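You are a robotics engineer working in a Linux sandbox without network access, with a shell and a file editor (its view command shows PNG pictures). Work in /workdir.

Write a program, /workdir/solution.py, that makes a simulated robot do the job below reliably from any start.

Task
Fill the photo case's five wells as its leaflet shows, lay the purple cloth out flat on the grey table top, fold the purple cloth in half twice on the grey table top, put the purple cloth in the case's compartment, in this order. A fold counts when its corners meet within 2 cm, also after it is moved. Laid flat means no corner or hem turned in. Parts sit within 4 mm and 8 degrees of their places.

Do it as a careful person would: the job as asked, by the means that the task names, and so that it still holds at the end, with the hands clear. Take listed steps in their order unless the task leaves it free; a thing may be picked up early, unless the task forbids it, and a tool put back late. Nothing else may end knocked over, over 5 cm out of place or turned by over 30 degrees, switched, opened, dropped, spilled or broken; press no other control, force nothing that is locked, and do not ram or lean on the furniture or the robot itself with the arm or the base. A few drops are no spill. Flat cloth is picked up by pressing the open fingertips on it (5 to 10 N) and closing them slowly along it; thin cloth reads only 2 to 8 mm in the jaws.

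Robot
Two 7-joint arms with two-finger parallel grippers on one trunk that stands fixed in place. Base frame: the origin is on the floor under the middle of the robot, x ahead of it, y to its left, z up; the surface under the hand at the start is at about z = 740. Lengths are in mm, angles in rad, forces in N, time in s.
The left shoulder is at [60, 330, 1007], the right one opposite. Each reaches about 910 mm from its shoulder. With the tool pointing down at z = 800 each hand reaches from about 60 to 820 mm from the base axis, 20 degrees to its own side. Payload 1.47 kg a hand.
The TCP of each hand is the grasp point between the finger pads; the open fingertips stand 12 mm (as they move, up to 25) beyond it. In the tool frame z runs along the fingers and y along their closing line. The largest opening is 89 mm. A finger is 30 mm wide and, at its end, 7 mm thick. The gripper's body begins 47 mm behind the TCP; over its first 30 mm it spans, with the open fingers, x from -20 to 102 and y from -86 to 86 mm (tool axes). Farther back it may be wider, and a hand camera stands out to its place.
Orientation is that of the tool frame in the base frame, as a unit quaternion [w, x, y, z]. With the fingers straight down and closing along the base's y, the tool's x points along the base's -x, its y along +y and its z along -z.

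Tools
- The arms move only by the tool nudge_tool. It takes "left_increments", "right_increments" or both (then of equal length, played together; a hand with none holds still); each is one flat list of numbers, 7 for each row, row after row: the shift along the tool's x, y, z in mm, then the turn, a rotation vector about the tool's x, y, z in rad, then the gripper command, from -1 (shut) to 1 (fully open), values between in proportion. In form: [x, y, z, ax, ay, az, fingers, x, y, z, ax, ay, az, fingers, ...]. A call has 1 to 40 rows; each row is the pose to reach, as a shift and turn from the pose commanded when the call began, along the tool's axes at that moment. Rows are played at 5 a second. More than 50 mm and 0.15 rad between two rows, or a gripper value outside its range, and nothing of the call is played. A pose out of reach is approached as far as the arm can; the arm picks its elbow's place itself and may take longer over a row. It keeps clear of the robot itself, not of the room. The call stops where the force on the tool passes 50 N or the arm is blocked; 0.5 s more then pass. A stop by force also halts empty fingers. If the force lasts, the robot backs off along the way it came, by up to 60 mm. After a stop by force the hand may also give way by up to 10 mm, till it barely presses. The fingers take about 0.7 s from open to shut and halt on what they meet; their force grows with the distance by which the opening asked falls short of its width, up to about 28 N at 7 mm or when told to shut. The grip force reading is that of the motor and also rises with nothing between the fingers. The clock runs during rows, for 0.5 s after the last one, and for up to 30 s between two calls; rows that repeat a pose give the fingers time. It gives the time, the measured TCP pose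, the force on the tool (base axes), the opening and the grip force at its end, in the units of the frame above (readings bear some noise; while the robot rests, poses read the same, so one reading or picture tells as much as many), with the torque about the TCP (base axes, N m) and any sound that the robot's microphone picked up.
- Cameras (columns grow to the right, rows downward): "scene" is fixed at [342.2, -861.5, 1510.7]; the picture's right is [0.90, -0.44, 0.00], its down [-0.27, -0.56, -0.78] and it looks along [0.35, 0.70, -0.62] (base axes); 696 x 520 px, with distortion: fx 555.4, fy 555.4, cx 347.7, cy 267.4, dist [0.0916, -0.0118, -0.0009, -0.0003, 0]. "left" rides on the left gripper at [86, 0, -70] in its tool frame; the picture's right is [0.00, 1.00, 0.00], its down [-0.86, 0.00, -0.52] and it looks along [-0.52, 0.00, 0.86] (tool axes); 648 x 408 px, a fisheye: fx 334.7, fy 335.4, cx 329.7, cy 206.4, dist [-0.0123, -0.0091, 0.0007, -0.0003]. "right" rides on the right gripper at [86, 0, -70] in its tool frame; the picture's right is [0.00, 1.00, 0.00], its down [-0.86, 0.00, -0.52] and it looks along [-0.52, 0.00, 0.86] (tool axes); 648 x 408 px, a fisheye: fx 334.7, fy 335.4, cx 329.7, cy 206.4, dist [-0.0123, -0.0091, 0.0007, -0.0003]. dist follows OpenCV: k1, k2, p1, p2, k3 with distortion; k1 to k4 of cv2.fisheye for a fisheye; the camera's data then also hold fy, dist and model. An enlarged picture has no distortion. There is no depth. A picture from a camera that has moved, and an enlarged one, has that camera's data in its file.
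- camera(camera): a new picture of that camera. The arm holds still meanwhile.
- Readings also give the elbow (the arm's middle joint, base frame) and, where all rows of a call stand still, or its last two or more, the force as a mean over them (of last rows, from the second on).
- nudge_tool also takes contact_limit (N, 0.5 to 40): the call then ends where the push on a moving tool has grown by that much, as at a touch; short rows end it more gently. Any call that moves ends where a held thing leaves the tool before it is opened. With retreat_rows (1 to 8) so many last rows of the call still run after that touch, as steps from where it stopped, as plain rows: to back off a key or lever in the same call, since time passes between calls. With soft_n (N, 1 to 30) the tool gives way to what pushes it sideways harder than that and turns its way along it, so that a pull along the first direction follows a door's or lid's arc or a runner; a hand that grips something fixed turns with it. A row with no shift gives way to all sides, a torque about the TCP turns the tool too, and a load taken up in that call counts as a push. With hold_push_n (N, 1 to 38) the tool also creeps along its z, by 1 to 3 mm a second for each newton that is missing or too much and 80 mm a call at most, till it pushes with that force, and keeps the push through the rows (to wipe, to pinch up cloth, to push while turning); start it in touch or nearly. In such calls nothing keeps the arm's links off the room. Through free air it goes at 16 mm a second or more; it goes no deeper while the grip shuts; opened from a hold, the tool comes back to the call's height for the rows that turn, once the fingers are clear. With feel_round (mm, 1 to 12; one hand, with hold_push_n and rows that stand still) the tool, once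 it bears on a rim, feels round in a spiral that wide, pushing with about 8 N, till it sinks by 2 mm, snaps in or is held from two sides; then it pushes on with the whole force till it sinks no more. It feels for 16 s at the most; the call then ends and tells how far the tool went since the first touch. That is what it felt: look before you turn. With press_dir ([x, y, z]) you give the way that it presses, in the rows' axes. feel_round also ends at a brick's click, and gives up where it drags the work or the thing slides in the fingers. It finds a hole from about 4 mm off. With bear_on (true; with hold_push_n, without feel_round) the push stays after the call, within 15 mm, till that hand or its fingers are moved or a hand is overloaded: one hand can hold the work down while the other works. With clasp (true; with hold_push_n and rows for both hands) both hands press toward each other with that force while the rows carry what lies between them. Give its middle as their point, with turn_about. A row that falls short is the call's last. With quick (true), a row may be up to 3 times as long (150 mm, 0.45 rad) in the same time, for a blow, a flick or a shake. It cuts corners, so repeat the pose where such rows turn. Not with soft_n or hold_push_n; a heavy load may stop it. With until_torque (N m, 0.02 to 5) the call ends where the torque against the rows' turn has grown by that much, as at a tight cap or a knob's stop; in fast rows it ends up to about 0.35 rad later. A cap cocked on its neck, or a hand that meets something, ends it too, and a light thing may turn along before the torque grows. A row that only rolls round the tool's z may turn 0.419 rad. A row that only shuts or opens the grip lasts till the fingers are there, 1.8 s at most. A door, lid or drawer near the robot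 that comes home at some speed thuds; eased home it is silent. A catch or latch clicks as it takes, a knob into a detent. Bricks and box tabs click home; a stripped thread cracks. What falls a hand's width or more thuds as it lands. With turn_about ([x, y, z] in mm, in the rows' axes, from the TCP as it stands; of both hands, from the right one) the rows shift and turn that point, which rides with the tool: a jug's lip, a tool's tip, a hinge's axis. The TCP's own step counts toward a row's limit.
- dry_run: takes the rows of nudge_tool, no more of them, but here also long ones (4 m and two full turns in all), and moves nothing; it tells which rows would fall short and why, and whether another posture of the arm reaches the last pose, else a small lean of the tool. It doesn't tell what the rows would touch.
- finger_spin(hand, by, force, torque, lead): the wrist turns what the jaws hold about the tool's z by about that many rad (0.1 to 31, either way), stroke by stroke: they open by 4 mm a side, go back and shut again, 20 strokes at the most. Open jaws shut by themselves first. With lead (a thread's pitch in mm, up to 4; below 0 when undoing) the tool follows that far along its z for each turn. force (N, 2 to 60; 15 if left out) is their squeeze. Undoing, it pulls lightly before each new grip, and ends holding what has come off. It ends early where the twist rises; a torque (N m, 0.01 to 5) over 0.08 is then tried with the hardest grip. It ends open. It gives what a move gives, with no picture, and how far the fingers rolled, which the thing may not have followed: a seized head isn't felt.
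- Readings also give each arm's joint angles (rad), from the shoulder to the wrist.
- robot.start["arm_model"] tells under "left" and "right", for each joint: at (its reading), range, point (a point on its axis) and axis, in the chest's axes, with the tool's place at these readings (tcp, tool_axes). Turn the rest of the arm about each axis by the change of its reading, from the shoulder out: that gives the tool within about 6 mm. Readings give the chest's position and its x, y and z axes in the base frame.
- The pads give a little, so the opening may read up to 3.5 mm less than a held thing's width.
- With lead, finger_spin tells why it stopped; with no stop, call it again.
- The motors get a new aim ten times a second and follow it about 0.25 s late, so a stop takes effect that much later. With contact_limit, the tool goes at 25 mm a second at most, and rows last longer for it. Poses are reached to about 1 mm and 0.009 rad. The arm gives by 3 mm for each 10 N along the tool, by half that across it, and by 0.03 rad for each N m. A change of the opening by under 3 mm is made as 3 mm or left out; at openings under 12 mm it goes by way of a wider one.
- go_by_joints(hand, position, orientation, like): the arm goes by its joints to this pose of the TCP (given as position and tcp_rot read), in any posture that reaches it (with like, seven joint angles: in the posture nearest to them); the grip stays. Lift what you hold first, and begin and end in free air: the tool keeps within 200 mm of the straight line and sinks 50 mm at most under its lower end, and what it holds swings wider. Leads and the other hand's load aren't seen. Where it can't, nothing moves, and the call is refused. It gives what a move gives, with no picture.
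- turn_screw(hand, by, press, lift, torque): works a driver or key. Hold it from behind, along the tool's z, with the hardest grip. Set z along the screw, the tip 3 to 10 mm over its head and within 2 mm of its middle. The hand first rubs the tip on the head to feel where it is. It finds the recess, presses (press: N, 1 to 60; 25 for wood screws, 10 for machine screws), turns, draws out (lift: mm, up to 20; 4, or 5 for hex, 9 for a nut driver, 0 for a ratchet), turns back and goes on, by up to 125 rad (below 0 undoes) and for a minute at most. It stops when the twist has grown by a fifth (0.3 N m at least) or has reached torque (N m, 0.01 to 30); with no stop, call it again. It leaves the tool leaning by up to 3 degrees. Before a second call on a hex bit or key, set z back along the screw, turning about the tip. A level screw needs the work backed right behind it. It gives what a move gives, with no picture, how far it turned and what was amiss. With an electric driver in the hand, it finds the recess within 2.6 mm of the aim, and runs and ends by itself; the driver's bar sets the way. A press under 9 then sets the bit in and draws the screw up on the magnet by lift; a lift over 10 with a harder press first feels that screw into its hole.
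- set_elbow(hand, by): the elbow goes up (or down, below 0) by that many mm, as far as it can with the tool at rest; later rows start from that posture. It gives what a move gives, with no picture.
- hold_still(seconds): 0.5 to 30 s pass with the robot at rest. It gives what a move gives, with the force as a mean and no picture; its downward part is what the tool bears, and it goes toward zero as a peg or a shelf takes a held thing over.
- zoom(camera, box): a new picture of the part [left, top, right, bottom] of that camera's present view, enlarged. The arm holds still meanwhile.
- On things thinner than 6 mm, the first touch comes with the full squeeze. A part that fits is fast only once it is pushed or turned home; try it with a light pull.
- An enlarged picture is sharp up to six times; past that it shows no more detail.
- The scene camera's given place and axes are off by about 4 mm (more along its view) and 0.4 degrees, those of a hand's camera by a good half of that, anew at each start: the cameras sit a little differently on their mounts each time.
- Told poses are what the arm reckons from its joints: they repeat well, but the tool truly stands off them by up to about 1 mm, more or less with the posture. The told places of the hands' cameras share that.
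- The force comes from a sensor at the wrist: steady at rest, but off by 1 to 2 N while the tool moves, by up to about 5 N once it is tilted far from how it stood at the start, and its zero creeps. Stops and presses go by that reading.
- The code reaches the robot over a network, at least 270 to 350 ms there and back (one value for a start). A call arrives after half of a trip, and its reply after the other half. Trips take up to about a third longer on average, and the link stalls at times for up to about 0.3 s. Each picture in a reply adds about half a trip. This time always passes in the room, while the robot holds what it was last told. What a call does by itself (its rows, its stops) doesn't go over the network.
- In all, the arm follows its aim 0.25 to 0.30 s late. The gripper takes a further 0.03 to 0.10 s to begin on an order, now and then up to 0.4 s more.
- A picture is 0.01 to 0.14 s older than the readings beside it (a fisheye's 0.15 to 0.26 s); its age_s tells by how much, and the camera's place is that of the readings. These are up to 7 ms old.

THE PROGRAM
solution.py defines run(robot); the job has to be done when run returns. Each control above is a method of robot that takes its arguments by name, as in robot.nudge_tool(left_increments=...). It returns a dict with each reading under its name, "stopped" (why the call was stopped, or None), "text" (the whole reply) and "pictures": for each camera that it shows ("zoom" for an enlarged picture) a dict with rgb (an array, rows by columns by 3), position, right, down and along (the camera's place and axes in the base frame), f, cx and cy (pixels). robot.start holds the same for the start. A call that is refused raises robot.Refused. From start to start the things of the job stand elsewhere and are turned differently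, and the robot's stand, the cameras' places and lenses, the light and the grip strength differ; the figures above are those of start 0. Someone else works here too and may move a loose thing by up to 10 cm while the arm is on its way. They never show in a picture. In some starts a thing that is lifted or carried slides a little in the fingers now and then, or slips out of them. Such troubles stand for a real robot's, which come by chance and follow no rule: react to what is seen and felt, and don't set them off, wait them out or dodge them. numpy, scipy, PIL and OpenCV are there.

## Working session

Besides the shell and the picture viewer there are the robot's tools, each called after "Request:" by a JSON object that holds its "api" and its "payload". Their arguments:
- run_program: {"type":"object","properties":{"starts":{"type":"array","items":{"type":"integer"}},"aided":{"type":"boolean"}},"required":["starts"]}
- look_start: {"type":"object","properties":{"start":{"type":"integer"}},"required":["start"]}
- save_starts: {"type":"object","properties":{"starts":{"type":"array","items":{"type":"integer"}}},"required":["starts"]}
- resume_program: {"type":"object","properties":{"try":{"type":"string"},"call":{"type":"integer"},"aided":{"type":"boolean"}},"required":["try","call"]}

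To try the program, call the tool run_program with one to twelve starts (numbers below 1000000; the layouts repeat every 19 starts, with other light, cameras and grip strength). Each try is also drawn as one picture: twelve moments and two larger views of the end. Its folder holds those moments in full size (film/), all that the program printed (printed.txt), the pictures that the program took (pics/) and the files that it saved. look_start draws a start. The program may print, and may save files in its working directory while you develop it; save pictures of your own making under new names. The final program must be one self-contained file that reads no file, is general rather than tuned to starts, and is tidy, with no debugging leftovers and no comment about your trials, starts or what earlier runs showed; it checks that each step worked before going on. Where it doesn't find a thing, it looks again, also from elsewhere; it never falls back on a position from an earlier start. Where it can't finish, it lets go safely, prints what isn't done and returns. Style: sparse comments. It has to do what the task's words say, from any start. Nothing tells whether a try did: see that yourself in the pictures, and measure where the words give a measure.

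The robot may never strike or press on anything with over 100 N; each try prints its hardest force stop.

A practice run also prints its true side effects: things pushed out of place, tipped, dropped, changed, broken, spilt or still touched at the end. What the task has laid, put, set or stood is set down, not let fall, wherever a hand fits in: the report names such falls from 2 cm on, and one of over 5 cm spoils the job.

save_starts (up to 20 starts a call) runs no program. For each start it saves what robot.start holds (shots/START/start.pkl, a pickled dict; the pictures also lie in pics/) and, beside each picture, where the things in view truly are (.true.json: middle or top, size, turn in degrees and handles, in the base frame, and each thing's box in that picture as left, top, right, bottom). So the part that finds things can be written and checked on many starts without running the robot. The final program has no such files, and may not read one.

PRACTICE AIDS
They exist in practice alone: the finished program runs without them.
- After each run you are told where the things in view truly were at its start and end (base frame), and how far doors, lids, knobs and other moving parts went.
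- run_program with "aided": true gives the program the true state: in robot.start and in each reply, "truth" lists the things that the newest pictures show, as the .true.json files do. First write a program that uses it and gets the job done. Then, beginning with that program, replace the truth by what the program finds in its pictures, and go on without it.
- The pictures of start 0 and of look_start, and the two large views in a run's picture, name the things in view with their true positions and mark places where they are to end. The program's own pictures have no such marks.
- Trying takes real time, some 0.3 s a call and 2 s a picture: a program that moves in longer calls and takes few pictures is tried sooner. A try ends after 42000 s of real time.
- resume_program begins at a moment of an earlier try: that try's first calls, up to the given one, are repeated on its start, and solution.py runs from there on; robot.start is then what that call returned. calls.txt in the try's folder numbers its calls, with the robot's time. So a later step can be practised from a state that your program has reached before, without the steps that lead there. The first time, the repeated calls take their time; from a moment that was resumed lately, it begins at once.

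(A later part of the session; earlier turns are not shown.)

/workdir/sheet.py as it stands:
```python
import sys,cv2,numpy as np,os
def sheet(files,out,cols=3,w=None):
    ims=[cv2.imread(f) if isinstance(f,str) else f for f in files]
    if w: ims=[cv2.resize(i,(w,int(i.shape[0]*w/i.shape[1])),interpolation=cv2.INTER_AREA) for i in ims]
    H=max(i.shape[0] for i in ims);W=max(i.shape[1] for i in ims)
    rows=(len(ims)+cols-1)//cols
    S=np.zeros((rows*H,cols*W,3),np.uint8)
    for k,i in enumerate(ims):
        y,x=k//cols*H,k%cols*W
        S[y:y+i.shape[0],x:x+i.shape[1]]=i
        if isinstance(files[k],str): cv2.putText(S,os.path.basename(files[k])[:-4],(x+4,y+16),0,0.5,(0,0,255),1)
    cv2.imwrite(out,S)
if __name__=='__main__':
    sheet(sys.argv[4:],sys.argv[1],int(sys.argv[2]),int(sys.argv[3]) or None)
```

```bash
cd /workdir; sed -n 300,570p src/cloth.py
```

```text
            middle, span = grasp.middle + (60 if over else -60) * heading(grasp.ahead), grasp.span - 6
            return [grasp.start, grasp.frame(middle, grasp.ahead, 140, span),
                    *sheet.carry(grasp, middle, grasp.ahead, end, goal, span), *sheet.lay(grasp, end, goal)]

        way = self.planner.best_way(sorted(grasps, key=lambda item: item[0])[:120], sheet, lure, frames, outlook=outlook)
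        if way is None:
            return False
        say("  neat", "OVER" if over else "same" if inset < 30 else "deep", way[2], [c for c, g in grasps if g is way[0]], min(c for c, g in grasps))
        grasp, end, self.ahead, route = way
        if not self.pinch(grasp, route):
            return True
        self.room.cloth = end - sheet.hang / 2 * heading(self.ahead)
        if self.carry(route, 1, -4) and grasp not in sure:
            apart = at(heading(self.ahead + 90), 0) * (470 - grasp.span) / 2
            robot.follow({hand: [(hand.pos + side * apart, None, None)] for hand, side in zip(grasp.hands, grasp.sides)},
                         speed=20, settle=0, contact_limit=3)
            span = norm(robot.left.fingertips() - robot.right.fingertips()) - 4
            say("  span", span, [hand.width for hand in route])
            Spy.me.cloth()
            if all(map(holds_cloth, route)):
                better = self.way_down(grasp.hands, Sheet(span, sheet.hang - 65 * ramp(span - sheet.span, 40, 130), 90, 18, sheet.slant, sheet.table), lure)
                if better or span < sheet.span:
                    self.lay(better, 0, 50) if better else self.put_down()
                    return True
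        self.lay(route, -4, 50)
        return True

    def draw_out(self, shape):
        """Take the cloth anywhere with one hand and lay it where there is room."""
        spots = lattice(shape.centre - 200, shape.centre + 200, 20).reshape(-1, 2)
        for xy in self.chance.permutation(spots[shape.depth(spots) > 25]):
            ahead = self.chance.uniform(0, 360)
            for grasp in self.planner.grasps(ahead, 44, [(xy, ahead)]):
                steered = self.planner.steer(grasp, [grasp.start, grasp.frame(xy, ahead, 300)])
                if steered:
                    if self.pinch(grasp, steered[1]):
                        self.carry(steered[1], 1, 2)
                        self.put_down()
                    return
        raise GiveUp("the cloth cannot be reached")

    def is_flat(self, shape):
        return shape.share > 0.965 and shape.is_oblong((326, 350), (326, 350), 7, 11) and self.room.case.gap(shape.outline).min() > -3

    def flatten(self, shape, rounds=24):
        """Lay the cloth anew until it is flat. Pinches well inside a doubled edge take its top layer alone."""
        best, stale, over = 0.0, 0, False
        for _ in range(rounds):
            best, stale = (shape.share, 0) if shape.share > best + 0.04 else (best, stale + 1)
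            inset = 45 if self.doubled or stale == 2 and shape.share < 0.7 else 18
            whim = stale if shape.share < 0.85 else stale / 3
            if (stale >= 4 and shape.share < 0.7 or self.doubled and shape.share < 0.35
                    or not (self.spread(shape, whim, over, inset) or self.spread(shape, whim, not over, inset))):
                self.draw_out(shape)
                best = 0.0
            shape, self.doubled = self.survey(), False
            if self.is_flat(shape):
                return shape
            over = shape.share > 0.85 and stale % 9 == 8
        raise GiveUp("the cloth would not lie flat")

    def stroke(self, first, last, closings, opening, swing=0):
        """The easiest grasp and route by which one hand goes from one point on the cloth to another, or None."""
        ways = [(*steered, grasp) for closing in closings for grasp in self.planner.grasps(closing, opening, [(first, closing)])
                if (steered := self.planner.steer(grasp, [grasp.start, grasp.frame(last, closing + swing, self.room.ground(last) - TABLE_Z)]))]
        return min(ways, key=lambda way: way[0])[:0:-1] if ways else None

    def stretch(self, shape, ends, length, inset, force):
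        """Press on the cloth near two points of its outline and slide them that far apart; False if the arms cannot."""
        along = unit(ends[1] - ends[0])
        ways = [(*steered, grasp) for closing in (bearing(along), bearing(along) + 90)
                for grasp in self.planner.grasps(bearing(along) - 90, 20, [(ends[0] + inset * along, closing), (ends[1] - inset * along, closing)])
                if (steered := self.planner.steer(grasp, [grasp.start]))]
        if ways:
            _, route, grasp = min(ways, key=lambda way: way[0])
            if self.touch(grasp, route, shape):
                stroke = at(along, 0) * (length - length_of(ends)) / 2
                self.robot.play({hand: [(hand.pos + side * share * stroke, hand.rot, 20) for share in ramp(np.arange(10), 1, 8)]
                                 for hand, side in zip(grasp.hands, grasp.sides)}, hold_push_n=force)
                Spy.me.cloth()
                self.release(grasp.hands, 20)
        return bool(ways)

    def square_up(self, shape):
        """Where the weave is askew, stroke the cloth outward along its shorter diagonal; True if that was tried."""
        short, long = sorted((shape.edges[::2, 0], shape.edges[1::2, 0]), key=length_of)
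        say("  diagonals", length_of(short), length_of(long))
        return length_of(long) - length_of(short) > 7 and self.stretch(shape, short, STROKED_DIAGONAL, 45, PINCH_FORCE)

    def smooth_strip(self, shape):
        self.rumpled = False
        return self.stretch(shape, [shape.edge_facing(self.ahead + side).mean(0) for side in (90, -90)], CLOTH_SIDE + 6, 32, 5)

    # ---- folding

    def turning(self, centres, ahead):
        """For each free wall's inward heading: the degrees that cloth at those places must turn on its way in."""
        way = self.room.compartment().centre - centres
        course = np.degrees(np.arctan2(way[..., 1], way[..., 0]))
        return {entry: np.abs(wrap(course - ahead)) + np.abs(wrap(entry - course))
                for entry in self.room.case.yaw + np.array([90, 180, 270])}

    def lure_strip(self, centres, goal):
        left, right = (np.linalg.norm(centres - hand.shoulder[:2], axis=-1) for hand in self.robot.hands)
        turning = np.min([list(self.turning(centres, goal + side).values()) for side in (90, -90)], axis=(0, 1))
        in_line = ramp(abs(wrap(2 * goal + 56)), 70, 30)
        return 2 * in_line + excess(right - 630, 70) + excess(340 - left, 40) + excess(turning, 120)

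    def lure_packet(self, centres, goal):
        right = np.linalg.norm(centres - self.robot.right.shoulder[:2], axis=-1)
        turning = np.min(list(self.turning(centres, goal).values()), axis=0)
        return excess(turning, 30) + excess(right - 600, 200) + excess(62 - self.room.case.gap(centres + 88 * heading(goal)), 8)

    def curl_cost(self, shape, ahead):
        """Corners that curl up do least harm in the leading half, which comes to lie underneath."""
        return sum(excess(z - 12, 6) if (xy - shape.centre) @ heading(ahead) > 0 else excess(z - 5, 4) for xy, z in self.curls)

    def least_curl(self, shape):
        self.curls = shape.curls(self.survey(yaw=270, lean=32))
        say("  curls", [(xy.round().tolist(), round(z, 1)) for xy, z in self.curls], [round(self.curl_cost(shape, facing(edge)), 1) for edge in shape.edges])
        return min(self.curl_cost(shape, facing(edge)) for edge in shape.edges)

    def middles(self, shape, insets):
        """Spots on the middles of opposite long edges, the edge that trailed last coming first."""
        pairs = [sorted(pair, key=lambda edge: edge.mean(0) @ heading(self.ahead)) for pair in zip(shape.edges[:2], shape.edges[2:])]
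        return [[shape.inside(edge, inset) for edge, inset in zip(pair, insets)] for pair in pairs if length_of(pair[0]) > 250]

    def abreast(self, spots, opening):
        return [grasp for ahead in bearing(spots[0] - spots[1]) + np.array([90, -90])
                for grasp in self.planner.grasps(ahead, opening, [(xy, ahead) for xy in spots])]

    def across_strip(self, spots):
        """Grasps on the open edge and the crease; the hand at the open edge has its camera on the outside."""
        grasps = [grasp for grasp in self.abreast(spots, 48) if heading(grasp.start[0][1]) @ (spots[1] - spots[0]) > 0]
        for grasp in grasps:
            grasp.staggers, grasp.pitch_play = [(HOVER, 0), (35, 0), (8, 30), (8, 60)], 6
        return grasps

    def halve(self, shape, grasps, sheet, lure, pinch, pull=0, fit=None):
        """Lift the cloth by two middles, so that its halves hang together, and lay it down; False if the arms cannot."""
        def frames(grasp, end, goal):
            middle, span = grasp.middle + pull * unit(grasp.start[1][0][:2] - grasp.middle), sheet.span - 2
            return [grasp.start, grasp.frame(middle, grasp.ahead, sheet.top, min(grasp.span, span)),
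                    *sheet.carry(grasp, middle, grasp.ahead, end, goal, span), *sheet.lay(grasp, end, goal)]

        way = self.planner.best_way([(2 * self.curl_cost(shape, grasp.ahead), grasp) for grasp in grasps], sheet, lure, frames, fit=fit)
        if way and pinch(way[0], way[3], shape):
            _, end, self.ahead, route = way
            self.room.cloth, self.doubled, self.curls = end - sheet.hang / 2 * heading(self.ahead), True, []
            self.lay(route, 1, 32)
        return bool(way)

    def fold(self, shape):
        @cache
        def foldable(x, y, goal):
            return all(any(self.planner.steer(grasp, [grasp.start]) for grasp in self.across_strip([x, y] - np.outer([132, 12], heading(goal + error))))
                       for error in (-5, 5))

        grasps = [grasp for spots in self.middles(shape, (22, 22)) for grasp in self.abreast(spots, 46)]
        span = min([CLOTH_SIDE - 46] + [grasp.span for grasp in grasps])
        return self.halve(shape, grasps, Sheet(span, 157, 80, 12, SLANT, tug=50), self.lure_strip, self.pinch, fit=foldable)

    def fold_again(self, shape):
        grasps = [grasp for spots in self.middles(shape, (24, next(self.crease_insets))) for grasp in self.across_strip(spots)]
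        sheet = Sheet(min([150] + [grasp.span for grasp in grasps]), 150, 70, 12, SLANT, tug=100)
        return self.halve(shape, grasps, sheet, self.lure_packet, self.pinch_doubled, LOOP_PULL)

    def by_the_nose(self, shape, low):
        crease = shape.edge_facing(self.ahead)
        inset, slant = (21, 8) if low else (10, SLANT if self.room.case.gap(crease.mean(0)) > 90 else 32)
        return self.planner.grasps(facing(crease), 40, [(shape.inside(crease, inset), facing(crease))], slant)

    def take_nose(self, grasp, route, shape):
        if (self.nip if self.low_nose else self.scoop)(grasp, route, shape):
            return True
        self.low_nose = not self.low_nose
        return False

    def tidy(self, shape):
        """Draw the folded cloth up over the table's edge, which evens out its layers; False if the arms cannot."""
        sheet = Sheet(0, 155, 90, 12, SLANT, self.room.table)

        def lure(centres, goal):
            return self.lure_packet(centres, goal) / 3 + 99 * (not sheet.scraped(goal))

        def frames(grasp, end, goal):
            return [grasp.start, grasp.frame(shape.centre, grasp.ahead, sheet.top),
                    *sheet.carry(grasp, shape.centre, grasp.ahead, end, goal, 0), *sheet.lay(grasp, end, goal)]

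        way = self.planner.best_way([(0, grasp) for grasp in self.by_the_nose(shape, self.low_nose)], sheet, lure, frames)
        if way and self.take_nose(way[0], way[3], shape):
            _, end, self.ahead, route = way
            say("  tidy", self.ahead)
            self.room.cloth, self.tidied = end - sheet.hang / 2 * heading(self.ahead), True
            self.lay(route, 1, 32)
        return bool(way)

    def is_strip(self, shape):
        return shape.is_oblong((150, 184), (315, 362), 15, 24)

    def is_packet(self, shape):
        return shape.is_oblong((145, 190), (145, 196), 12, 24)

    # ---- putting it in the case

    def ways_in(self, grasp, centre):
        """Frames that draw the folded cloth low over a wall of the compartment, or else lift it in, with their costs."""
        room = self.room
        goal, hanging = room.compartment().centre, Sheet(0, 150, 30, 22, SLANT)
        s = np.linspace(0.1, 1, 10)
        for entry, turning in self.turning(centre, grasp.ahead).items():
            # Dragged cloth follows like a trailer with its axle behind the middle.
            first, last = centre - 45 * heading(grasp.ahead), goal - 45 * heading(entry)
            pull = norm(last - first) / 3
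            curve = BPoly(np.array([first, first + pull * heading(grasp.ahead), last - pull * heading(entry), last])[:, None], [0, 1])
            course = unit(curve(s, 1))
            track, tips = curve(s) + 45 * course, curve(s) + (41 + norm(grasp.middle - centre)) * course
            heights = np.minimum(np.interp(np.linalg.norm(tips - tips[-1], axis=1), (0, 60, 170), (22, 58, 70)), 15 + 220 * s)
            yield (excess(turning, 45) + excess(80 - room.foam().gap(track).min(), 10),
                   [grasp.frame(xy, bearing(way), height, 0, SLANT) for xy, way, height in zip(tips, course, heights)])
            yield (5 + turning / 200, [grasp.frame(centre, grasp.ahead, 200),
                                       *hanging.carry(grasp, centre, grasp.ahead, tips[-1], entry, 0), *hanging.lay(grasp, tips[-1], entry)])

    def settle_in(self, shape):
        """Press on the folded cloth in the compartment and slide it square into the middle."""
        goal = self.room.compartment()
        swing = np.mean([wrap(4 * (goal.yaw - facing(edge))) / 4 for edge in shape.edges])
        spot = shape.centre + 25 * unit(goal.centre - shape.centre)
        end = goal.centre + (turn(UP, swing) @ at(spot - shape.centre, 0))[:2]
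        way = self.stroke(spot, end, goal.yaw + np.array([0, 45, 90, 135]), 60, swing)
        say("  settle", end - spot, swing, bool(way))
        if way and self.touch(*way, None):
            hand = way[0].hands[0]
            self.robot.play({hand: [(hand.pos + share * at(end - spot, 0), turn(UP, share * swing) @ hand.rot, 60)
                                    for share in ramp(np.arange(14), 3, 12)]}, hold_push_n=6)
            self.release([hand], 60)
        return bool(way)

    def stow(self, shape):
        room = self.room
        self.robot.rearrange({})
        room.look_for_case()
        if room.compartment().gap(shape.centre) < 0:
            return self.settle_in(shape)
        if not self.tidied and self.tidy(shape):
            return True
        ways = []
        for grasp in self.by_the_nose(shape, self.low_nose):
            for cost, frames in self.ways_in(grasp, shape.centre):
                steered = self.planner.steer(grasp, [grasp.start] + frames)
                if steered:
                    ways.append((cost + steered[0] + 0.5 * (grasp.hands[0] is self.robot.left), grasp, steered[1]))
        if not ways:
            return False
        cost, grasp, route = min(ways, key=lambda way: way[0])
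        say("  stow", cost, grasp.hands[0].side, round(grasp.ahead), [p[0].round().tolist() for p in route[grasp.hands[0]][::5]], [round(angle_between(p[1][:, 2], -UP)) for p in route[grasp.hands[0]]])
        if self.take_nose(grasp, route, shape):
            room.cloth = room.compartment().centre
            self.lay(route, 1, 32)
        return True

    def is_stowed(self, shape):
        self.robot.rearrange({})
        self.room.look_for_case()
        say("  inside", self.room.compartment().gap(shape.outline).max())
        return self.room.compartment().gap(shape.outline).max() < 3 and self.is_packet(shape)
```

```bash
cd /workdir; sed -n 1,216p src/roomsee.py; cat v/x_66.py
```

```text
# ---------------------------------------------------------------- colours and edges

def near(value, middle, half_width):
    return ramp(np.abs(value - middle), 1.5 * half_width, 0.5 * half_width)


COLOURS = {
    "orange": lambda rg, gb, light: ramp(rg + gb, 0.58, 0.7) * ramp(rg, 0.08, 0.16),
    "wood": lambda rg, gb, light: near(rg, 0.17, 0.08) * near(gb, 0.29, 0.13),
    "foam": lambda rg, gb, light: near(rg, 0, 0.08) * near(gb, -0.05, 0.08) * ramp(light, -0.15, -0.4),
    "purple": lambda rg, gb, light: ramp(gb, -0.12, -0.28) * ramp(rg, 0.02, 0.1),
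    "sheen": lambda rg, gb, light: ramp(rg - gb, 0.13, 0.23) * ramp(rg, 0.01, 0.05) * ramp(gb, -0.03, -0.08),
    "lined": lambda *tone: np.maximum(COLOURS["orange"](*tone), 0.65 * COLOURS["purple"](*tone)),
    "green": lambda rg, gb, light: ramp(rg, -0.15, -0.35) * ramp(gb, 0.08, 0.22),
    "yellow": lambda rg, gb, light: ramp(gb - 2.2 * rg, -0.02, 0.15) * ramp(gb, 0.25, 0.5) * ramp(rg, -0.1, 0),
    "blue": lambda rg, gb, light: ramp(rg + gb, -0.06, -0.3) * ramp(rg, 0.0, -0.08),
    "black": lambda rg, gb, light: ramp(light, -0.45, -0.8) * ramp(rg - gb, 0.45, 0.3),
    "white": lambda rg, gb, light: near(rg, 0.02, 0.08) * near(gb, 0.03, 0.12) * ramp(light, -0.5, 0.4),
    "cream": lambda rg, gb, light: near(rg, 0.04, 0.09) * near(gb, 0.08, 0.12) * ramp(light, -0.7, -0.1),
}


def likeness(tone, colour):
    """From 0 to 1; a half where the picture shows nothing."""
    return np.nan_to_num(COLOURS[colour](*np.moveaxis(tone, -1, 0)), nan=0.5)


def find_edges(view, points, outward, reach, contrast):
    """Pixels of the best edge within `reach` mm of each point, its normal in mm per pixel, and its sharpness."""
    pixels = view.project(points)
    tangent = view.project(points + outward) - pixels
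    scale = view.focal[0] / np.linalg.norm(points - view.origin, axis=1)
    normals = unit(tangent)
    steps = np.linspace(-1, 1, 31)
    offsets = np.maximum(reach * scale, 3)[:, None] * steps
    probes = pixels[:, None] + normals[:, None] * offsets[..., None]
    gap = normals[:, None] * np.maximum(offsets[:, -1] / 12, 1.2)[:, None, None]
    strength = np.nan_to_num(contrast(view.tone_at(probes - gap) - view.tone_at(probes + gap))) * (1 - 0.5 * steps ** 2)
    best, rows = np.clip(strength.argmax(1), 1, 29), np.arange(len(points))
    before, peak, after = (strength[rows, best + k] for k in (-1, 0, 1))
    fine = np.clip((before - after) / np.minimum(2 * (before - 2 * peak + after), -1e-9), -1, 1)
    found = pixels + normals * (offsets[rows, best] + fine * offsets[:, 16])[:, None]
    return found, normals / scale[:, None], ramp(peak, 0.02, 0.1), np.isfinite(view.tone_at(pixels)[:, 0])


def any_step(change):
    return np.linalg.norm(change, axis=-1)


def darker_inside(change):
    return -change[..., 2]


def warmer_inside(change):
    return change[..., 0] + change[..., 1]


def fit_edges(views, outline, guess, reaches, contrast, slack=None):
    """Fit `outline(values, view) -> points, outward` to the pictures; also gives the share of it that was seen."""
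    values = guess = np.array(guess, float)
    slack = np.full(len(guess), 1e3) if slack is None else np.array(slack, float)

    def misses(trial):
        shapes = [outline(trial, view)[0] for view in views]
        return np.concatenate([((view.project(shape) - found) * normals).sum(1)
                               for view, shape, (found, normals, _, _) in zip(views, shapes, edges)])

    for reach in reaches:
        edges = [find_edges(view, *outline(values, view), reach, contrast) for view in views]
        sharp, shown = (np.concatenate([edge[k] for edge in edges]) for k in (2, 3))
        miss, step = misses(values), np.zeros(len(values))
        slopes = np.array([misses(values + nudge) - miss for nudge in np.eye(len(values)) / 100]).T * 100
        for _ in range(8):
            trusted = slopes.T * sharp ** 2 / (1 + ((miss + slopes @ step) / (reach / 4)) ** 2)
            step = -np.linalg.solve(trusted @ slopes + np.diag(slack ** -2), trusted @ miss + (values - guess) / slack ** 2)
        values = values + step
    return values, float(sharp @ (np.abs(misses(values)) < 0.4 * reaches[-1]) / max(shown.sum(), len(shown) / 3))


# ---------------------------------------------------------------- seeing the room

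TABLE_SIZE = (797.0, 920.0)
CASE_SIZE, CASE_TOP, CASE_FLOOR = (336.0, 216.0), TABLE_Z + 26, TABLE_Z + 5
COMPARTMENT_AT, COMPARTMENT_SIZE = (56.0, 0.0), (216.0, 208.0)
FOAM_AT, FOAM_SIZE, WELL_DEPTH = (-108.0, 0.0), (112.0, 208.0), 14.0
CASE_BLOCKS = [((-110, 0), (116, 216)), ((166, 0), (4, 216)), ((0, 106), (336, 4)), ((0, -106), (336, 4))]
BOARD_SIZE, BOARD_TOP = (320.0, 80.0), TABLE_Z + 9
FIELD = (np.array([120.0, -760.0]), np.array([1000.0, 640.0]))


def colour_cast(view):
    """The tint of the grey table top, the commonest in the middle of the work space."""
    tone = view.tone(at(lattice((380, -350), (750, 350), 5), TABLE_Z)).reshape(-1, 3) + view.cast
    tint = tone[np.abs(tone).max(1) < 0.4, :2]
    middle = np.median(tint, axis=0)
    return np.r_[np.median(tint[np.abs(tint - middle).max(1) < 0.06], axis=0), 0]


def find_table(left_view, right_view):
    grid = lattice(*FIELD, 2)
    left, right = (view.tone(at(grid, TABLE_Z)) for view in (left_view, right_view))
    xs, ys = grid[0, :, 0], grid[:, 0, 1]
    light = np.median(np.nan_to_num(np.where(ys[:, None] > 0, left[..., 2], right[..., 2]))[np.abs(ys) < 330], axis=0)
    rise = np.exp(ndimage.minimum_filter1d(light, 13, origin=-6)[3:]) - np.exp(light[:-3])
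    front = xs[np.argmax(rise * (xs[:-3] < 480))] + 3
    strip = (xs > front + 10) & (xs < front + 480)
    wood = np.median(likeness(right[:, strip], "wood"), axis=1)
    light = np.median(np.nan_to_num(left[:, strip, 2]), axis=1)
    seam = ndimage.uniform_filter1d(wood, 61, origin=30) * (wood - np.roll(wood, -4))
    brink = np.roll(np.abs(light - np.roll(light, -4)), -int(TABLE_SIZE[1] / 2))
    side = ys[np.argmax((seam + np.minimum(brink, 0.3)) * (ys < -300))] + 4
    return Box([front + TABLE_SIZE[0] / 2, side + TABLE_SIZE[1] / 2], 0, *TABLE_SIZE)


def match_box(view, table, z, size, panels):
    """The best place on the table for a box with panels (colour, middle, size, weight), and its score."""
    step, half = 5.0, 5.0 * np.ceil(np.hypot(*size) / 10 + 3)
    low, high = table.centre - table.half, table.centre + table.half - [200, 0]
    grid, stencil = lattice(low - half, high + half, step), lattice((-half, -half), (half + 1, half + 1), step)
    tone, on_table = view.tone(at(grid, z)), table.gap(grid) < 0
    tone[..., 2] -= np.nanpercentile(np.r_[tone[on_table, 2], 0], 60) - 0.1
    fields = {colour: np.float32(np.where(on_table, 2 * likeness(tone, colour) - 1, -1)) for colour, *_ in panels}
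    best = (-np.inf,)
    for yaw in range(-180, 180, 3):
        box, score = Box([0, 0], yaw, *size), 0
        for colour, middle, extent, weight in panels:
            cover = np.float32(ramp(Box(box.point(middle), yaw, *extent).gap(stencil), step / 2, -step / 2))
            score = score + weight * cv2.matchTemplate(fields[colour], cover, cv2.TM_CCORR) / cover.sum()
        row, column = np.unravel_index(score.argmax(), score.shape)
        if score[row, column] > best[0]:
            best = (score[row, column], Box(grid[row, column] + half, yaw, *size, z))
    return best


def refine_box(views, box, reaches):
    def outline(values, view):
        moved = Box(values[:2], values[2], *2 * box.half)
        return at(moved.outline(24), box.top), at(np.tile(heading(values[2] + np.arange(90, 361, 90)), (24, 1)), 0)

    values, seen = fit_edges(views, outline, [*box.centre, box.yaw], reaches, warmer_inside)
    return Box(values[:2], values[2], *2 * box.half, box.top), seen


def find_case(view, table):
    score, case = match_box(view, table, CASE_TOP, CASE_SIZE,
                            [("lined", (58, 0), (220, 216), 0.7), ("foam", FOAM_AT, FOAM_SIZE, 0.3)])
    return refine_box([view], case, (14, 7, 4))[0] if score > 0.03 else None


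def find_board(view, table):
    score, board = match_box(view, table, BOARD_TOP, BOARD_SIZE, [("wood", (0, 0), BOARD_SIZE, 1.0)])
    return refine_box([view], board, (10, 5))[0] if score > -0.2 else None


def find_leaflet(view, table, known):
    """The printed stand at the back: the largest stretch of busy pattern there."""
    grid = lattice(table.centre - table.half + [350, 15], table.centre + table.half - [90, 15], 3)
    light = view.tone(at(grid, TABLE_Z))[..., 2]
    busy = ndimage.maximum_filter(np.nan_to_num(light, nan=-9), 5) - ndimage.minimum_filter(np.nan_to_num(light, nan=9), 5) > 0.22
    for thing in known:
        busy &= thing.gap(grid) > 25
    blob = largest_blob(busy)
    return Prism(grid[blob], TABLE_Z + 270) if blob.sum() > 600 else None


def find_heap(views, table):
    grid = lattice(*FIELD, 3)
    purple = np.any([likeness(view.tone(at(grid, TABLE_Z + 15)), "purple") > 0.6 for view in views], axis=0)
    blob = largest_blob(purple & (table.gap(grid) < 30))
    return grid[blob] if blob.sum() > 200 else None


def ring(centre, radius, count=48):
    outward = at(heading(np.arange(count) * 360 / count), 0)
    return centre + radius * outward, outward


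def find_wells(view, foam):
    """Rows of x, y, radius for the five dark circles in the foam, the widest first."""
    local = lattice(-foam.half, foam.half, 1)
    light = np.nan_to_num(view.tone(at(foam.point(local), CASE_TOP))[..., 2], nan=-0.5)
    slopes = [np.clip(ndimage.gaussian_filter(light, 1, order=order), -0.06, 0.06) for order in ((0, 1), (1, 0))]
    radii, stencil = np.arange(10, 31, 1.0), lattice((-33, -33), (34, 34), 1)
    scores = []
    for radius in radii:
        band = ramp(np.abs(np.linalg.norm(stencil, axis=2) - radius), 1.2, 0)
        scores.append(sum(cv2.filter2D(slope, -1, band * unit(stencil)[..., k] / band.sum(), borderType=cv2.BORDER_CONSTANT)
                          for k, slope in enumerate(slopes)))
    scores, wells = np.array(scores), []
    for _ in range(5):
        size, row, column = np.unravel_index(scores.argmax(), scores.shape)
        if scores[size, row, column] < 0.025:
            return None
        wells.append([*foam.point(local[row, column]), radii[size]])
        scores[:, np.linalg.norm(local - local[row, column], axis=2) < radii[size] + 14] = 0
    return np.array(sorted(wells, key=lambda well: -well[2]))


def refine_well(view, xy, radius):
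    """Where the well is in this picture, or None if it is not near `xy`."""
    xy, seen = fit_edges([view], lambda values, _: ring(at(values, CASE_TOP), radius), xy, (6, 3, 1.5, 1), darker_inside)
    return xy if seen > 0.6 else None


def calibrate(views, wells):
    """The camera's true seat on the hand and the wells' true places, from pictures at several turns and heights."""
    def outline(values, view):
        view.remount(values[:6])
        rings = [ring(at(xy, CASE_TOP), radius) for xy, radius in zip(values[6:].reshape(-1, 2), wells[:, 2])]
        return [np.vstack(column) for column in zip(*rings)]

    guess = np.r_[np.zeros(6), wells[:, :2].ravel()]
    values, seen = fit_edges(views, outline, guess, (10, 5, 2, 1), darker_inside, [4] * 6 + [100] * 2 * len(wells))
    return values[:6], values[6:].reshape(-1, 2), seen

Spy.cap=85*60
_bw0=Planner.best_way
def _bw(self,grasps,sheet,*a,**k):
    self.way=_bw0(self,grasps,sheet,*a,**k); self.sheet=sheet; return self.way
Planner.best_way=_bw
def _true(): return np.array(Spy.me.truth['purple cloth']['own_corners'])
_fold0=Folder.fold
def _fold(self,shape):
    C=_true(); r=_fold0(self,shape); self.order=None
    if r:
        self.top=(C[:,:2]-C[:,:2].mean(0))@heading(self.planner.way[0].ahead)<0
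        say('  F1Z',[('T' if t else 'B')+str(round(z-741)) for t,z in zip(self.top,C[:,2])])
    return r
Folder.fold=_fold
_lc0=Folder.least_curl
def _lc(self,shape):
    r=_lc0(self,shape); C=_true()
    say('  CURL',[(round(z),round(C[np.linalg.norm(C[:,:2]-xy,axis=1).argmin(),2]-741)) for xy,z in self.curls],r); return r
Folder.least_curl=_lc
def _rep(f,name,goal,side):
    C=_true()[f.order]; m=C.mean(0); D=C-m; a=heading(goal)
    say('  REP',name,'fwd',(D[:,:2]@a).round(),'lat',(side*D[:,:2]@left_of(a)).round(),'z',(C[:,2]-741).round(),'max',round(np.linalg.norm(C[:,None]-C,axis=2).max()),[h.width for h in f.robot.hands])
_pd0=Folder.pinch_doubled
def _pd(self,grasp,route,shape):
    C=_true(); front=(C[:,:2]-grasp.middle)@heading(grasp.ahead)>0
    pick=lambda t,f:int(np.argmax((self.top==t)&(front==f)))
    self.order=[pick(1,1),pick(0,1),pick(0,0),pick(1,0)]; self.side=side=grasp.sides[0]
    say('  STRIP lat',(side*(C[self.order,:2]-C[:,:2].mean(0))@heading(grasp.ahead+90)).round(),'along',((C[self.order,:2]-grasp.middle)@heading(grasp.ahead)).round(),'z',C[self.order,2]-741,'inset',round(shape.depth(grasp.start[1][0])))
    return _pd0(self,grasp,route,shape)
Folder.pinch_doubled=_pd
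_survey0=Folder.survey
def _survey(self,*a,**k):
    s=_survey0(self,*a,**k)
    if getattr(self,'order',None) and s.share<0.3: _rep(self,'seen',self.ahead,self.side)
    return s
Folder.survey=_survey
_work0=Job.work
def _work(self):
    _work0(self); say('SUCCESS')
Job.work=_work
```

```bash
cd /workdir; cat dev.py | head -120; cat show.py; python3 show.py 3 520 66_177:57,59,94,96 66_176:139,141; grep -h "stand at" runs/06*/log.txt runs/05*/log.txt | awk '{print $(NF-1), $NF}' | sort -k2 -n | head -30
```

```text
"""helpers for experiments"""
import sys,time,pickle,os,json
for _f in open('/workdir/src/ORDER').read().split(): exec(compile(open(f'/workdir/src/{_f}.py').read(),_f+'.py','exec'))
class Spy:
    """logs calls; keeps the truth if there is one"""
    def __init__(s,api):
        Spy.me=s; s._a=api; s.start=dict(api.start); s.Refused=api.Refused; s.n=0; s.truth={}; s.pics=[]; s.state=s.start
        s.no=int(os.getcwd().split('start')[-1]); s0=f'/workdir/v/start{s.no}.pkl'
        if s.start.get('t')==0: pickle.dump(s.start,open(s0,'wb'))
        else:
            s0=pickle.load(open(s0,'rb')); s.start['arm_model']=s0['arm_model']; s.start['pictures']=s0['pictures']
        s.log=open('log.txt','w',buffering=1); s._t(s.start); s.t0=time.time()
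        if 'left_position' not in s.start: s.start.update({k:v for k,v in s.hold_still(seconds=0.5).items() if k!='pictures'})
    def _t(s,r):
        for t in r.get('truth') or []: s.truth[t['name']]=t
    def say(s,*a): print(*a,file=s.log)
    def __getattr__(s,name):
        def call(**kw):
            if time.time()-s.t0>getattr(Spy,'cap',9e9): Spy.cap=9e9; raise GiveUp('CAP')
            t=time.time(); r=getattr(s._a,name)(**kw); s.n+=1; s._t(r)
            opts={k:(len(v)//7 if k.endswith('increments') else np.round(v).tolist() if k=='box' else v) for k,v in kw.items()}
            line=f"[{s.n}] {name} {opts} real={time.time()-t:.1f}/{time.time()-s.t0:.0f}".replace('_increments','').replace("'",'').replace('nudge_tool ','')
            if 'left_position' in r:
                s.state=r
                line+=f" t={r['t']}"
                for h in ('left','right'):
                    if h+'_increments' in kw or kw.get('hand')==h: line+=f" {h[0].upper()}{r[h+'_position']} F{r[h+'_ft_force']} w{r[h+'_width']} q{np.round(r[h+'_joint angles'],1).tolist()}".replace(', ',',')
                extra=[l for l in r['text'].split('\n') if not l.startswith(('left_','right_','t:','chest','left joints','right joints'))]
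                if extra: line+=' !! '+str(extra)[:170]
            elif name=='dry_run': line+=r['text']
            for c,p in r.get('pictures',{}).items():
                side=kw.get('camera'); q=dict(p); q['rgb']=cv2.imencode('.png',p['rgb'])[1]
                q.update(n=s.n,side=side,truth=dict(s.truth),tool=[s.state.get(f'{side}_{k}') for k in ('position','tcp_rot','width')])
                os.makedirs('pk',exist_ok=True); pickle.dump(q,open(f'pk/{s.n:03d}.pkl','wb'))
            s.say(line)
            return r
        return call
    def cloth(s):
        t=s.truth.get('purple cloth')
        if t: s.say('   true',np.int32(t['own_corners']).tolist(),t['lies_open'],t['top_z'],'d',[round(norm(np.subtract(t['own_corners'][i],t['own_corners'][j]))) for i,j in ((0,1),(1,2),(2,3),(3,0),(0,2),(1,3))]); return np.array(t['own_corners'])
def cam_pose(cam_at,yaw,pitch):
    R=tool_axes(yaw,pitch); return np.array(cam_at,float)-R@CAMERA_IN_TOOL,R
def load(f):
    q=pickle.load(open(f,'rb')); q['rgb']=cv2.imdecode(q['rgb'],1); tool=None
    if q['tool'][0] is not None:
        w,x,y,z=q['tool'][1]; tool=(np.array(q['tool'][0]),Rotation.from_quat([x,y,z,w]).as_matrix(),q['tool'][2])
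    v=View(q,tool); v.truth=q['truth']; v.side=q['side']; v.n=q['n']; v.width=q['tool'][2]; return v

def say(*a): print(*[np.round(x,1).tolist() if isinstance(x,(np.ndarray,float)) else x for x in a],file=Spy.me.log if hasattr(Spy,'me') else sys.stdout)
class TrueRoom:
    def __init__(s,x):
        sys.path.insert(0,'/workdir'); T={}
        for c in ['scene','left','right']:
            for t in json.load(open(f'/workdir/shots/{x.no%19}/pics/000_{c}.true.json'))['things']: T[t['name']]=t
        s.table=Box(T['grey table top']['top'],0,787,910); c=T['orange photo case']; s.case=Box(c['centre'],c['yaw']+90,336,216,766); s.cloth=np.array(T['purple cloth']['centre'][:2])
import glob
def views(d): return [load(f) for f in sorted(glob.glob(d+'/pk/*.pkl'))]
"""show.py cols width RUN_start:n ..."""
import sys,pickle,cv2,numpy as np
from sheet import sheet
ims=[]
for a in sys.argv[3:]:
    r,n=a.split(':'); r,s=r.split('_'); q=pickle.load(open(f'runs/{int(r):03d}_start{s}/pk/{int(n):03d}.pkl','rb'))
    im=cv2.imdecode(q['rgb'],1)[:,:,::-1].copy(); cv2.putText(im,a,(5,24),0,.8,(0,0,255),2); ims.append(im)
sheet(ims,'v/a.png',int(sys.argv[1]),int(sys.argv[2]))
102.3 -78.2
91.6 -35.4
91.5 -25.0
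76.5 4.3
68.3 8.8
68.3 10.5
65.6 12.1
65.9 13.3
56.4 15.3
64.8 20.7
57.5 21.6
46.1 22.3
55.5 22.9
43.0 27.6
52.8 27.6
53.5 31.6Traceback (most recent call last):
  File "/workdir/show.py", line 6, in <module>
    r,n=a.split(':'); r,s=r.split('_'); q=pickle.load(open(f'runs/{int(r):03d}_start{s}/pk/{int(n):03d}.pkl','rb'))
                                                                                            ~~~^^^
ValueError: invalid literal for int() with base 10: '57,59,94,96'
```

View /workdir/v/a.png

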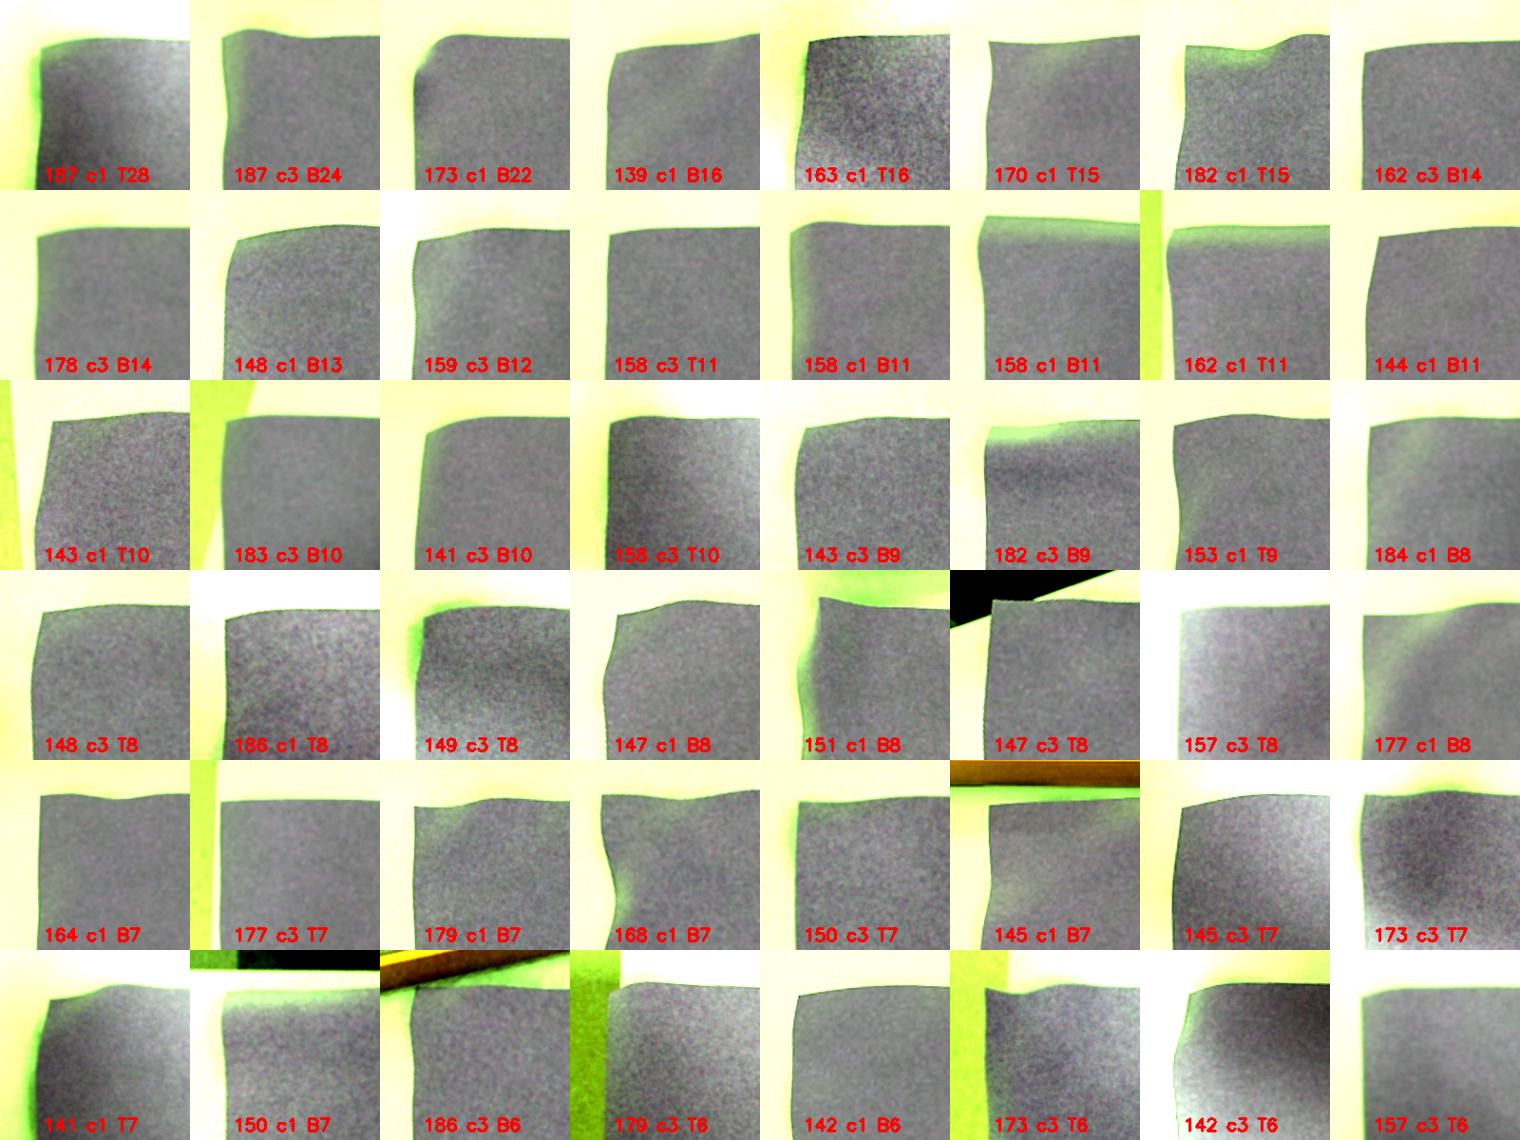

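```bash
cd /workdir; python3 show.py 3 460 66_177:{57,59,94,96} 66_176:{139,141}; grep -n "inspect macro" runs/066_start17[67]/log.txt
```

```text
runs/066_start176/log.txt:56:  inspect macro lens [279.0, -398.0, 768.5] 1.0 84.8 [278.0, -398.0, 768.0]
runs/066_start176/log.txt:75:  inspect macro lens [403.4, -246.3, 769.9] 120.5 33.3 [292.0, -307.0, 759.0]
runs/066_start176/log.txt:80:  inspect macro lens [332.2, -338.7, 766.0] 2.6 22.7 [292.0, -307.0, 759.0]
runs/066_start176/log.txt:91:  inspect macro lens [180.3, 109.1, 755.1] 3.1 45.8 [292.0, -307.0, 759.0]
runs/066_start176/log.txt:96:  inspect macro lens [472.3, -230.9, 782.5] 8.5 28.8 [292.0, -307.0, 759.0]
runs/066_start176/log.txt:107:  inspect macro lens [397.2, -184.4, 790.9] 109.3 28.7 [292.0, -307.0, 759.0]
runs/066_start176/log.txt:112:  inspect macro lens [405.2, -242.4, 779.1] 12.5 30.5 [292.0, -307.0, 759.0]
runs/066_start176/log.txt:123:  inspect macro lens [294.3, -308.1, 761.1] 95.8 55.0 [292.0, -307.0, 759.0]
runs/066_start176/log.txt:144:  inspect macro lens [333.1, -337.5, 764.2] 2.9 23.0 [292.0, -305.0, 759.0]
runs/066_start176/log.txt:149:  inspect macro lens [476.0, -234.2, 774.2] 67.8 42.9 [292.0, -305.0, 759.0]
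runs/066_start176/log.txt:160:  inspect macro lens [182.3, 129.8, 746.4] 88.3 45.7 [292.0, -305.0, 759.0]
runs/066_start176/log.txt:165:  inspect macro lens [412.7, -235.6, 783.5] 109.4 27.5 [292.0, -305.0, 759.0]
runs/066_start176/log.txt:176:  inspect macro lens [403.2, -186.5, 786.2] 15.9 27.1 [292.0, -305.0, 759.0]
runs/066_start176/log.txt:181:  inspect macro lens [405.4, -245.7, 770.2] 14.7 34.4 [292.0, -305.0, 759.0]
runs/066_start176/log.txt:192:  inspect macro lens [292.3, -305.8, 759.1] 89.4 78.9 [292.0, -305.0, 759.0]
runs/066_start176/log.txt:213:  inspect macro lens [293.0, -305.1, 758.5] 88.5 77.9 [293.0, -305.0, 759.0]
runs/066_start176/log.txt:229:  inspect macro lens [352.0, -346.8, 772.4] 102.1 31.4 [293.0, -305.0, 759.0]
runs/066_start176/log.txt:234:  inspect macro lens [477.2, -234.1, 774.5] 67.8 40.6 [293.0, -305.0, 759.0]
runs/066_start176/log.txt:245:  inspect macro lens [180.9, 110.0, 757.9] 3.2 41.2 [293.0, -305.0, 759.0]
runs/066_start176/log.txt:250:  inspect macro lens [403.0, -185.4, 791.2] 14.5 25.3 [293.0, -305.0, 759.0]
runs/066_start176/log.txt:261:  inspect macro lens [425.2, -169.6, 779.1] 91.9 27.7 [293.0, -305.0, 759.0]
runs/066_start176/log.txt:266:  inspect macro lens [406.9, -245.2, 772.6] 13.6 36.1 [293.0, -305.0, 759.0]
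runs/066_start176/log.txt:277:  inspect macro lens [296.7, -306.0, 762.9] 101.5 44.8 [293.0, -305.0, 759.0]
runs/066_start176/log.txt:282:  inspect macro lens [550.1, -549.0, 750.3] 96.5 22.6 [293.0, -305.0, 759.0]
runs/066_start176/log.txt:293:  inspect macro lens [332.4, -337.5, 763.3] 1.3 22.3 [293.0, -305.0, 759.0]
runs/066_start176/log.txt:298:  inspect macro lens [474.1, -228.8, 784.9] 10.6 26.1 [293.0, -305.0, 759.0]
runs/066_start177/log.txt:55:  inspect macro lens [331.0, -425.5, 767.8] 0.5 86.9 [331.0, -426.0, 768.0]
runs/066_start177/log.txt:84:  inspect macro lens [387.6, -160.3, 776.4] 113.2 60.2 [387.0, -162.0, 777.0]
runs/066_start177/log.txt:108:  inspect macro lens [537.0, -15.6, 758.0] 4.0 47.7 [547.0, -7.0, 834.0]
runs/066_start177/log.txt:121:  inspect macro lens [384.4, -164.0, 757.3] 12.5 41.7 [547.0, -7.0, 834.0]
runs/066_start177/log.txt:126:  inspect macro lens [398.5, -445.2, 770.1] 110.5 19.9 [547.0, -7.0, 834.0]
runs/066_start177/log.txt:137:  inspect macro lens [536.9, -15.1, 758.3] 3.1 54.6 [547.0, -7.0, 834.0]
runs/066_start177/log.txt:556:  inspect macro lens [384.5, -161.3, 779.3] 3.9 38.2 [384.0, -164.0, 771.0]
runs/066_start177/log.txt:561:  inspect macro lens [373.9, -161.5, 769.1] 92.9 28.1 [384.0, -164.0, 771.0]
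runs/066_start177/log.txt:570:  inspect macro lens [237.5, -59.5, 767.6] 78.8 44.8 [384.0, -164.0, 771.0]
runs/066_start177/log.txt:575:  inspect macro lens [189.8, -141.9, 744.8] 124.6 8.8 [384.0, -164.0, 771.0]
runs/066_start177/log.txt:583:  inspect macro lens [232.9, -311.0, 745.7] 84.0 30.5 [384.0, -164.0, 771.0]
runs/066_start177/log.txt:588:  inspect macro lens [208.0, -448.6, 767.5] 86.1 23.8 [384.0, -164.0, 771.0]
runs/066_start177/log.txt:596:  inspect macro lens [647.1, -313.6, 758.1] 10.6 21.1 [384.0, -164.0, 771.0]
runs/066_start177/log.txt:601:  inspect macro lens [663.4, -229.3, 740.0] 6.7 16.2 [384.0, -164.0, 771.0]
runs/066_start177/log.txt:609:  inspect macro lens [213.8, -283.5, 759.1] 117.4 13.5 [384.0, -164.0, 771.0]
runs/066_start177/log.txt:614:  inspect macro lens [603.1, -569.6, 750.5] 8.8 16.6 [384.0, -164.0, 771.0]
runs/066_start177/log.txt:622:  inspect macro lens [690.0, -609.2, 764.1] 11.1 24.3 [384.0, -164.0, 771.0]
runs/066_start177/log.txt:627:  inspect macro lens [209.1, 126.3, 752.6] 3.1 17.8 [384.0, -164.0, 771.0]
```

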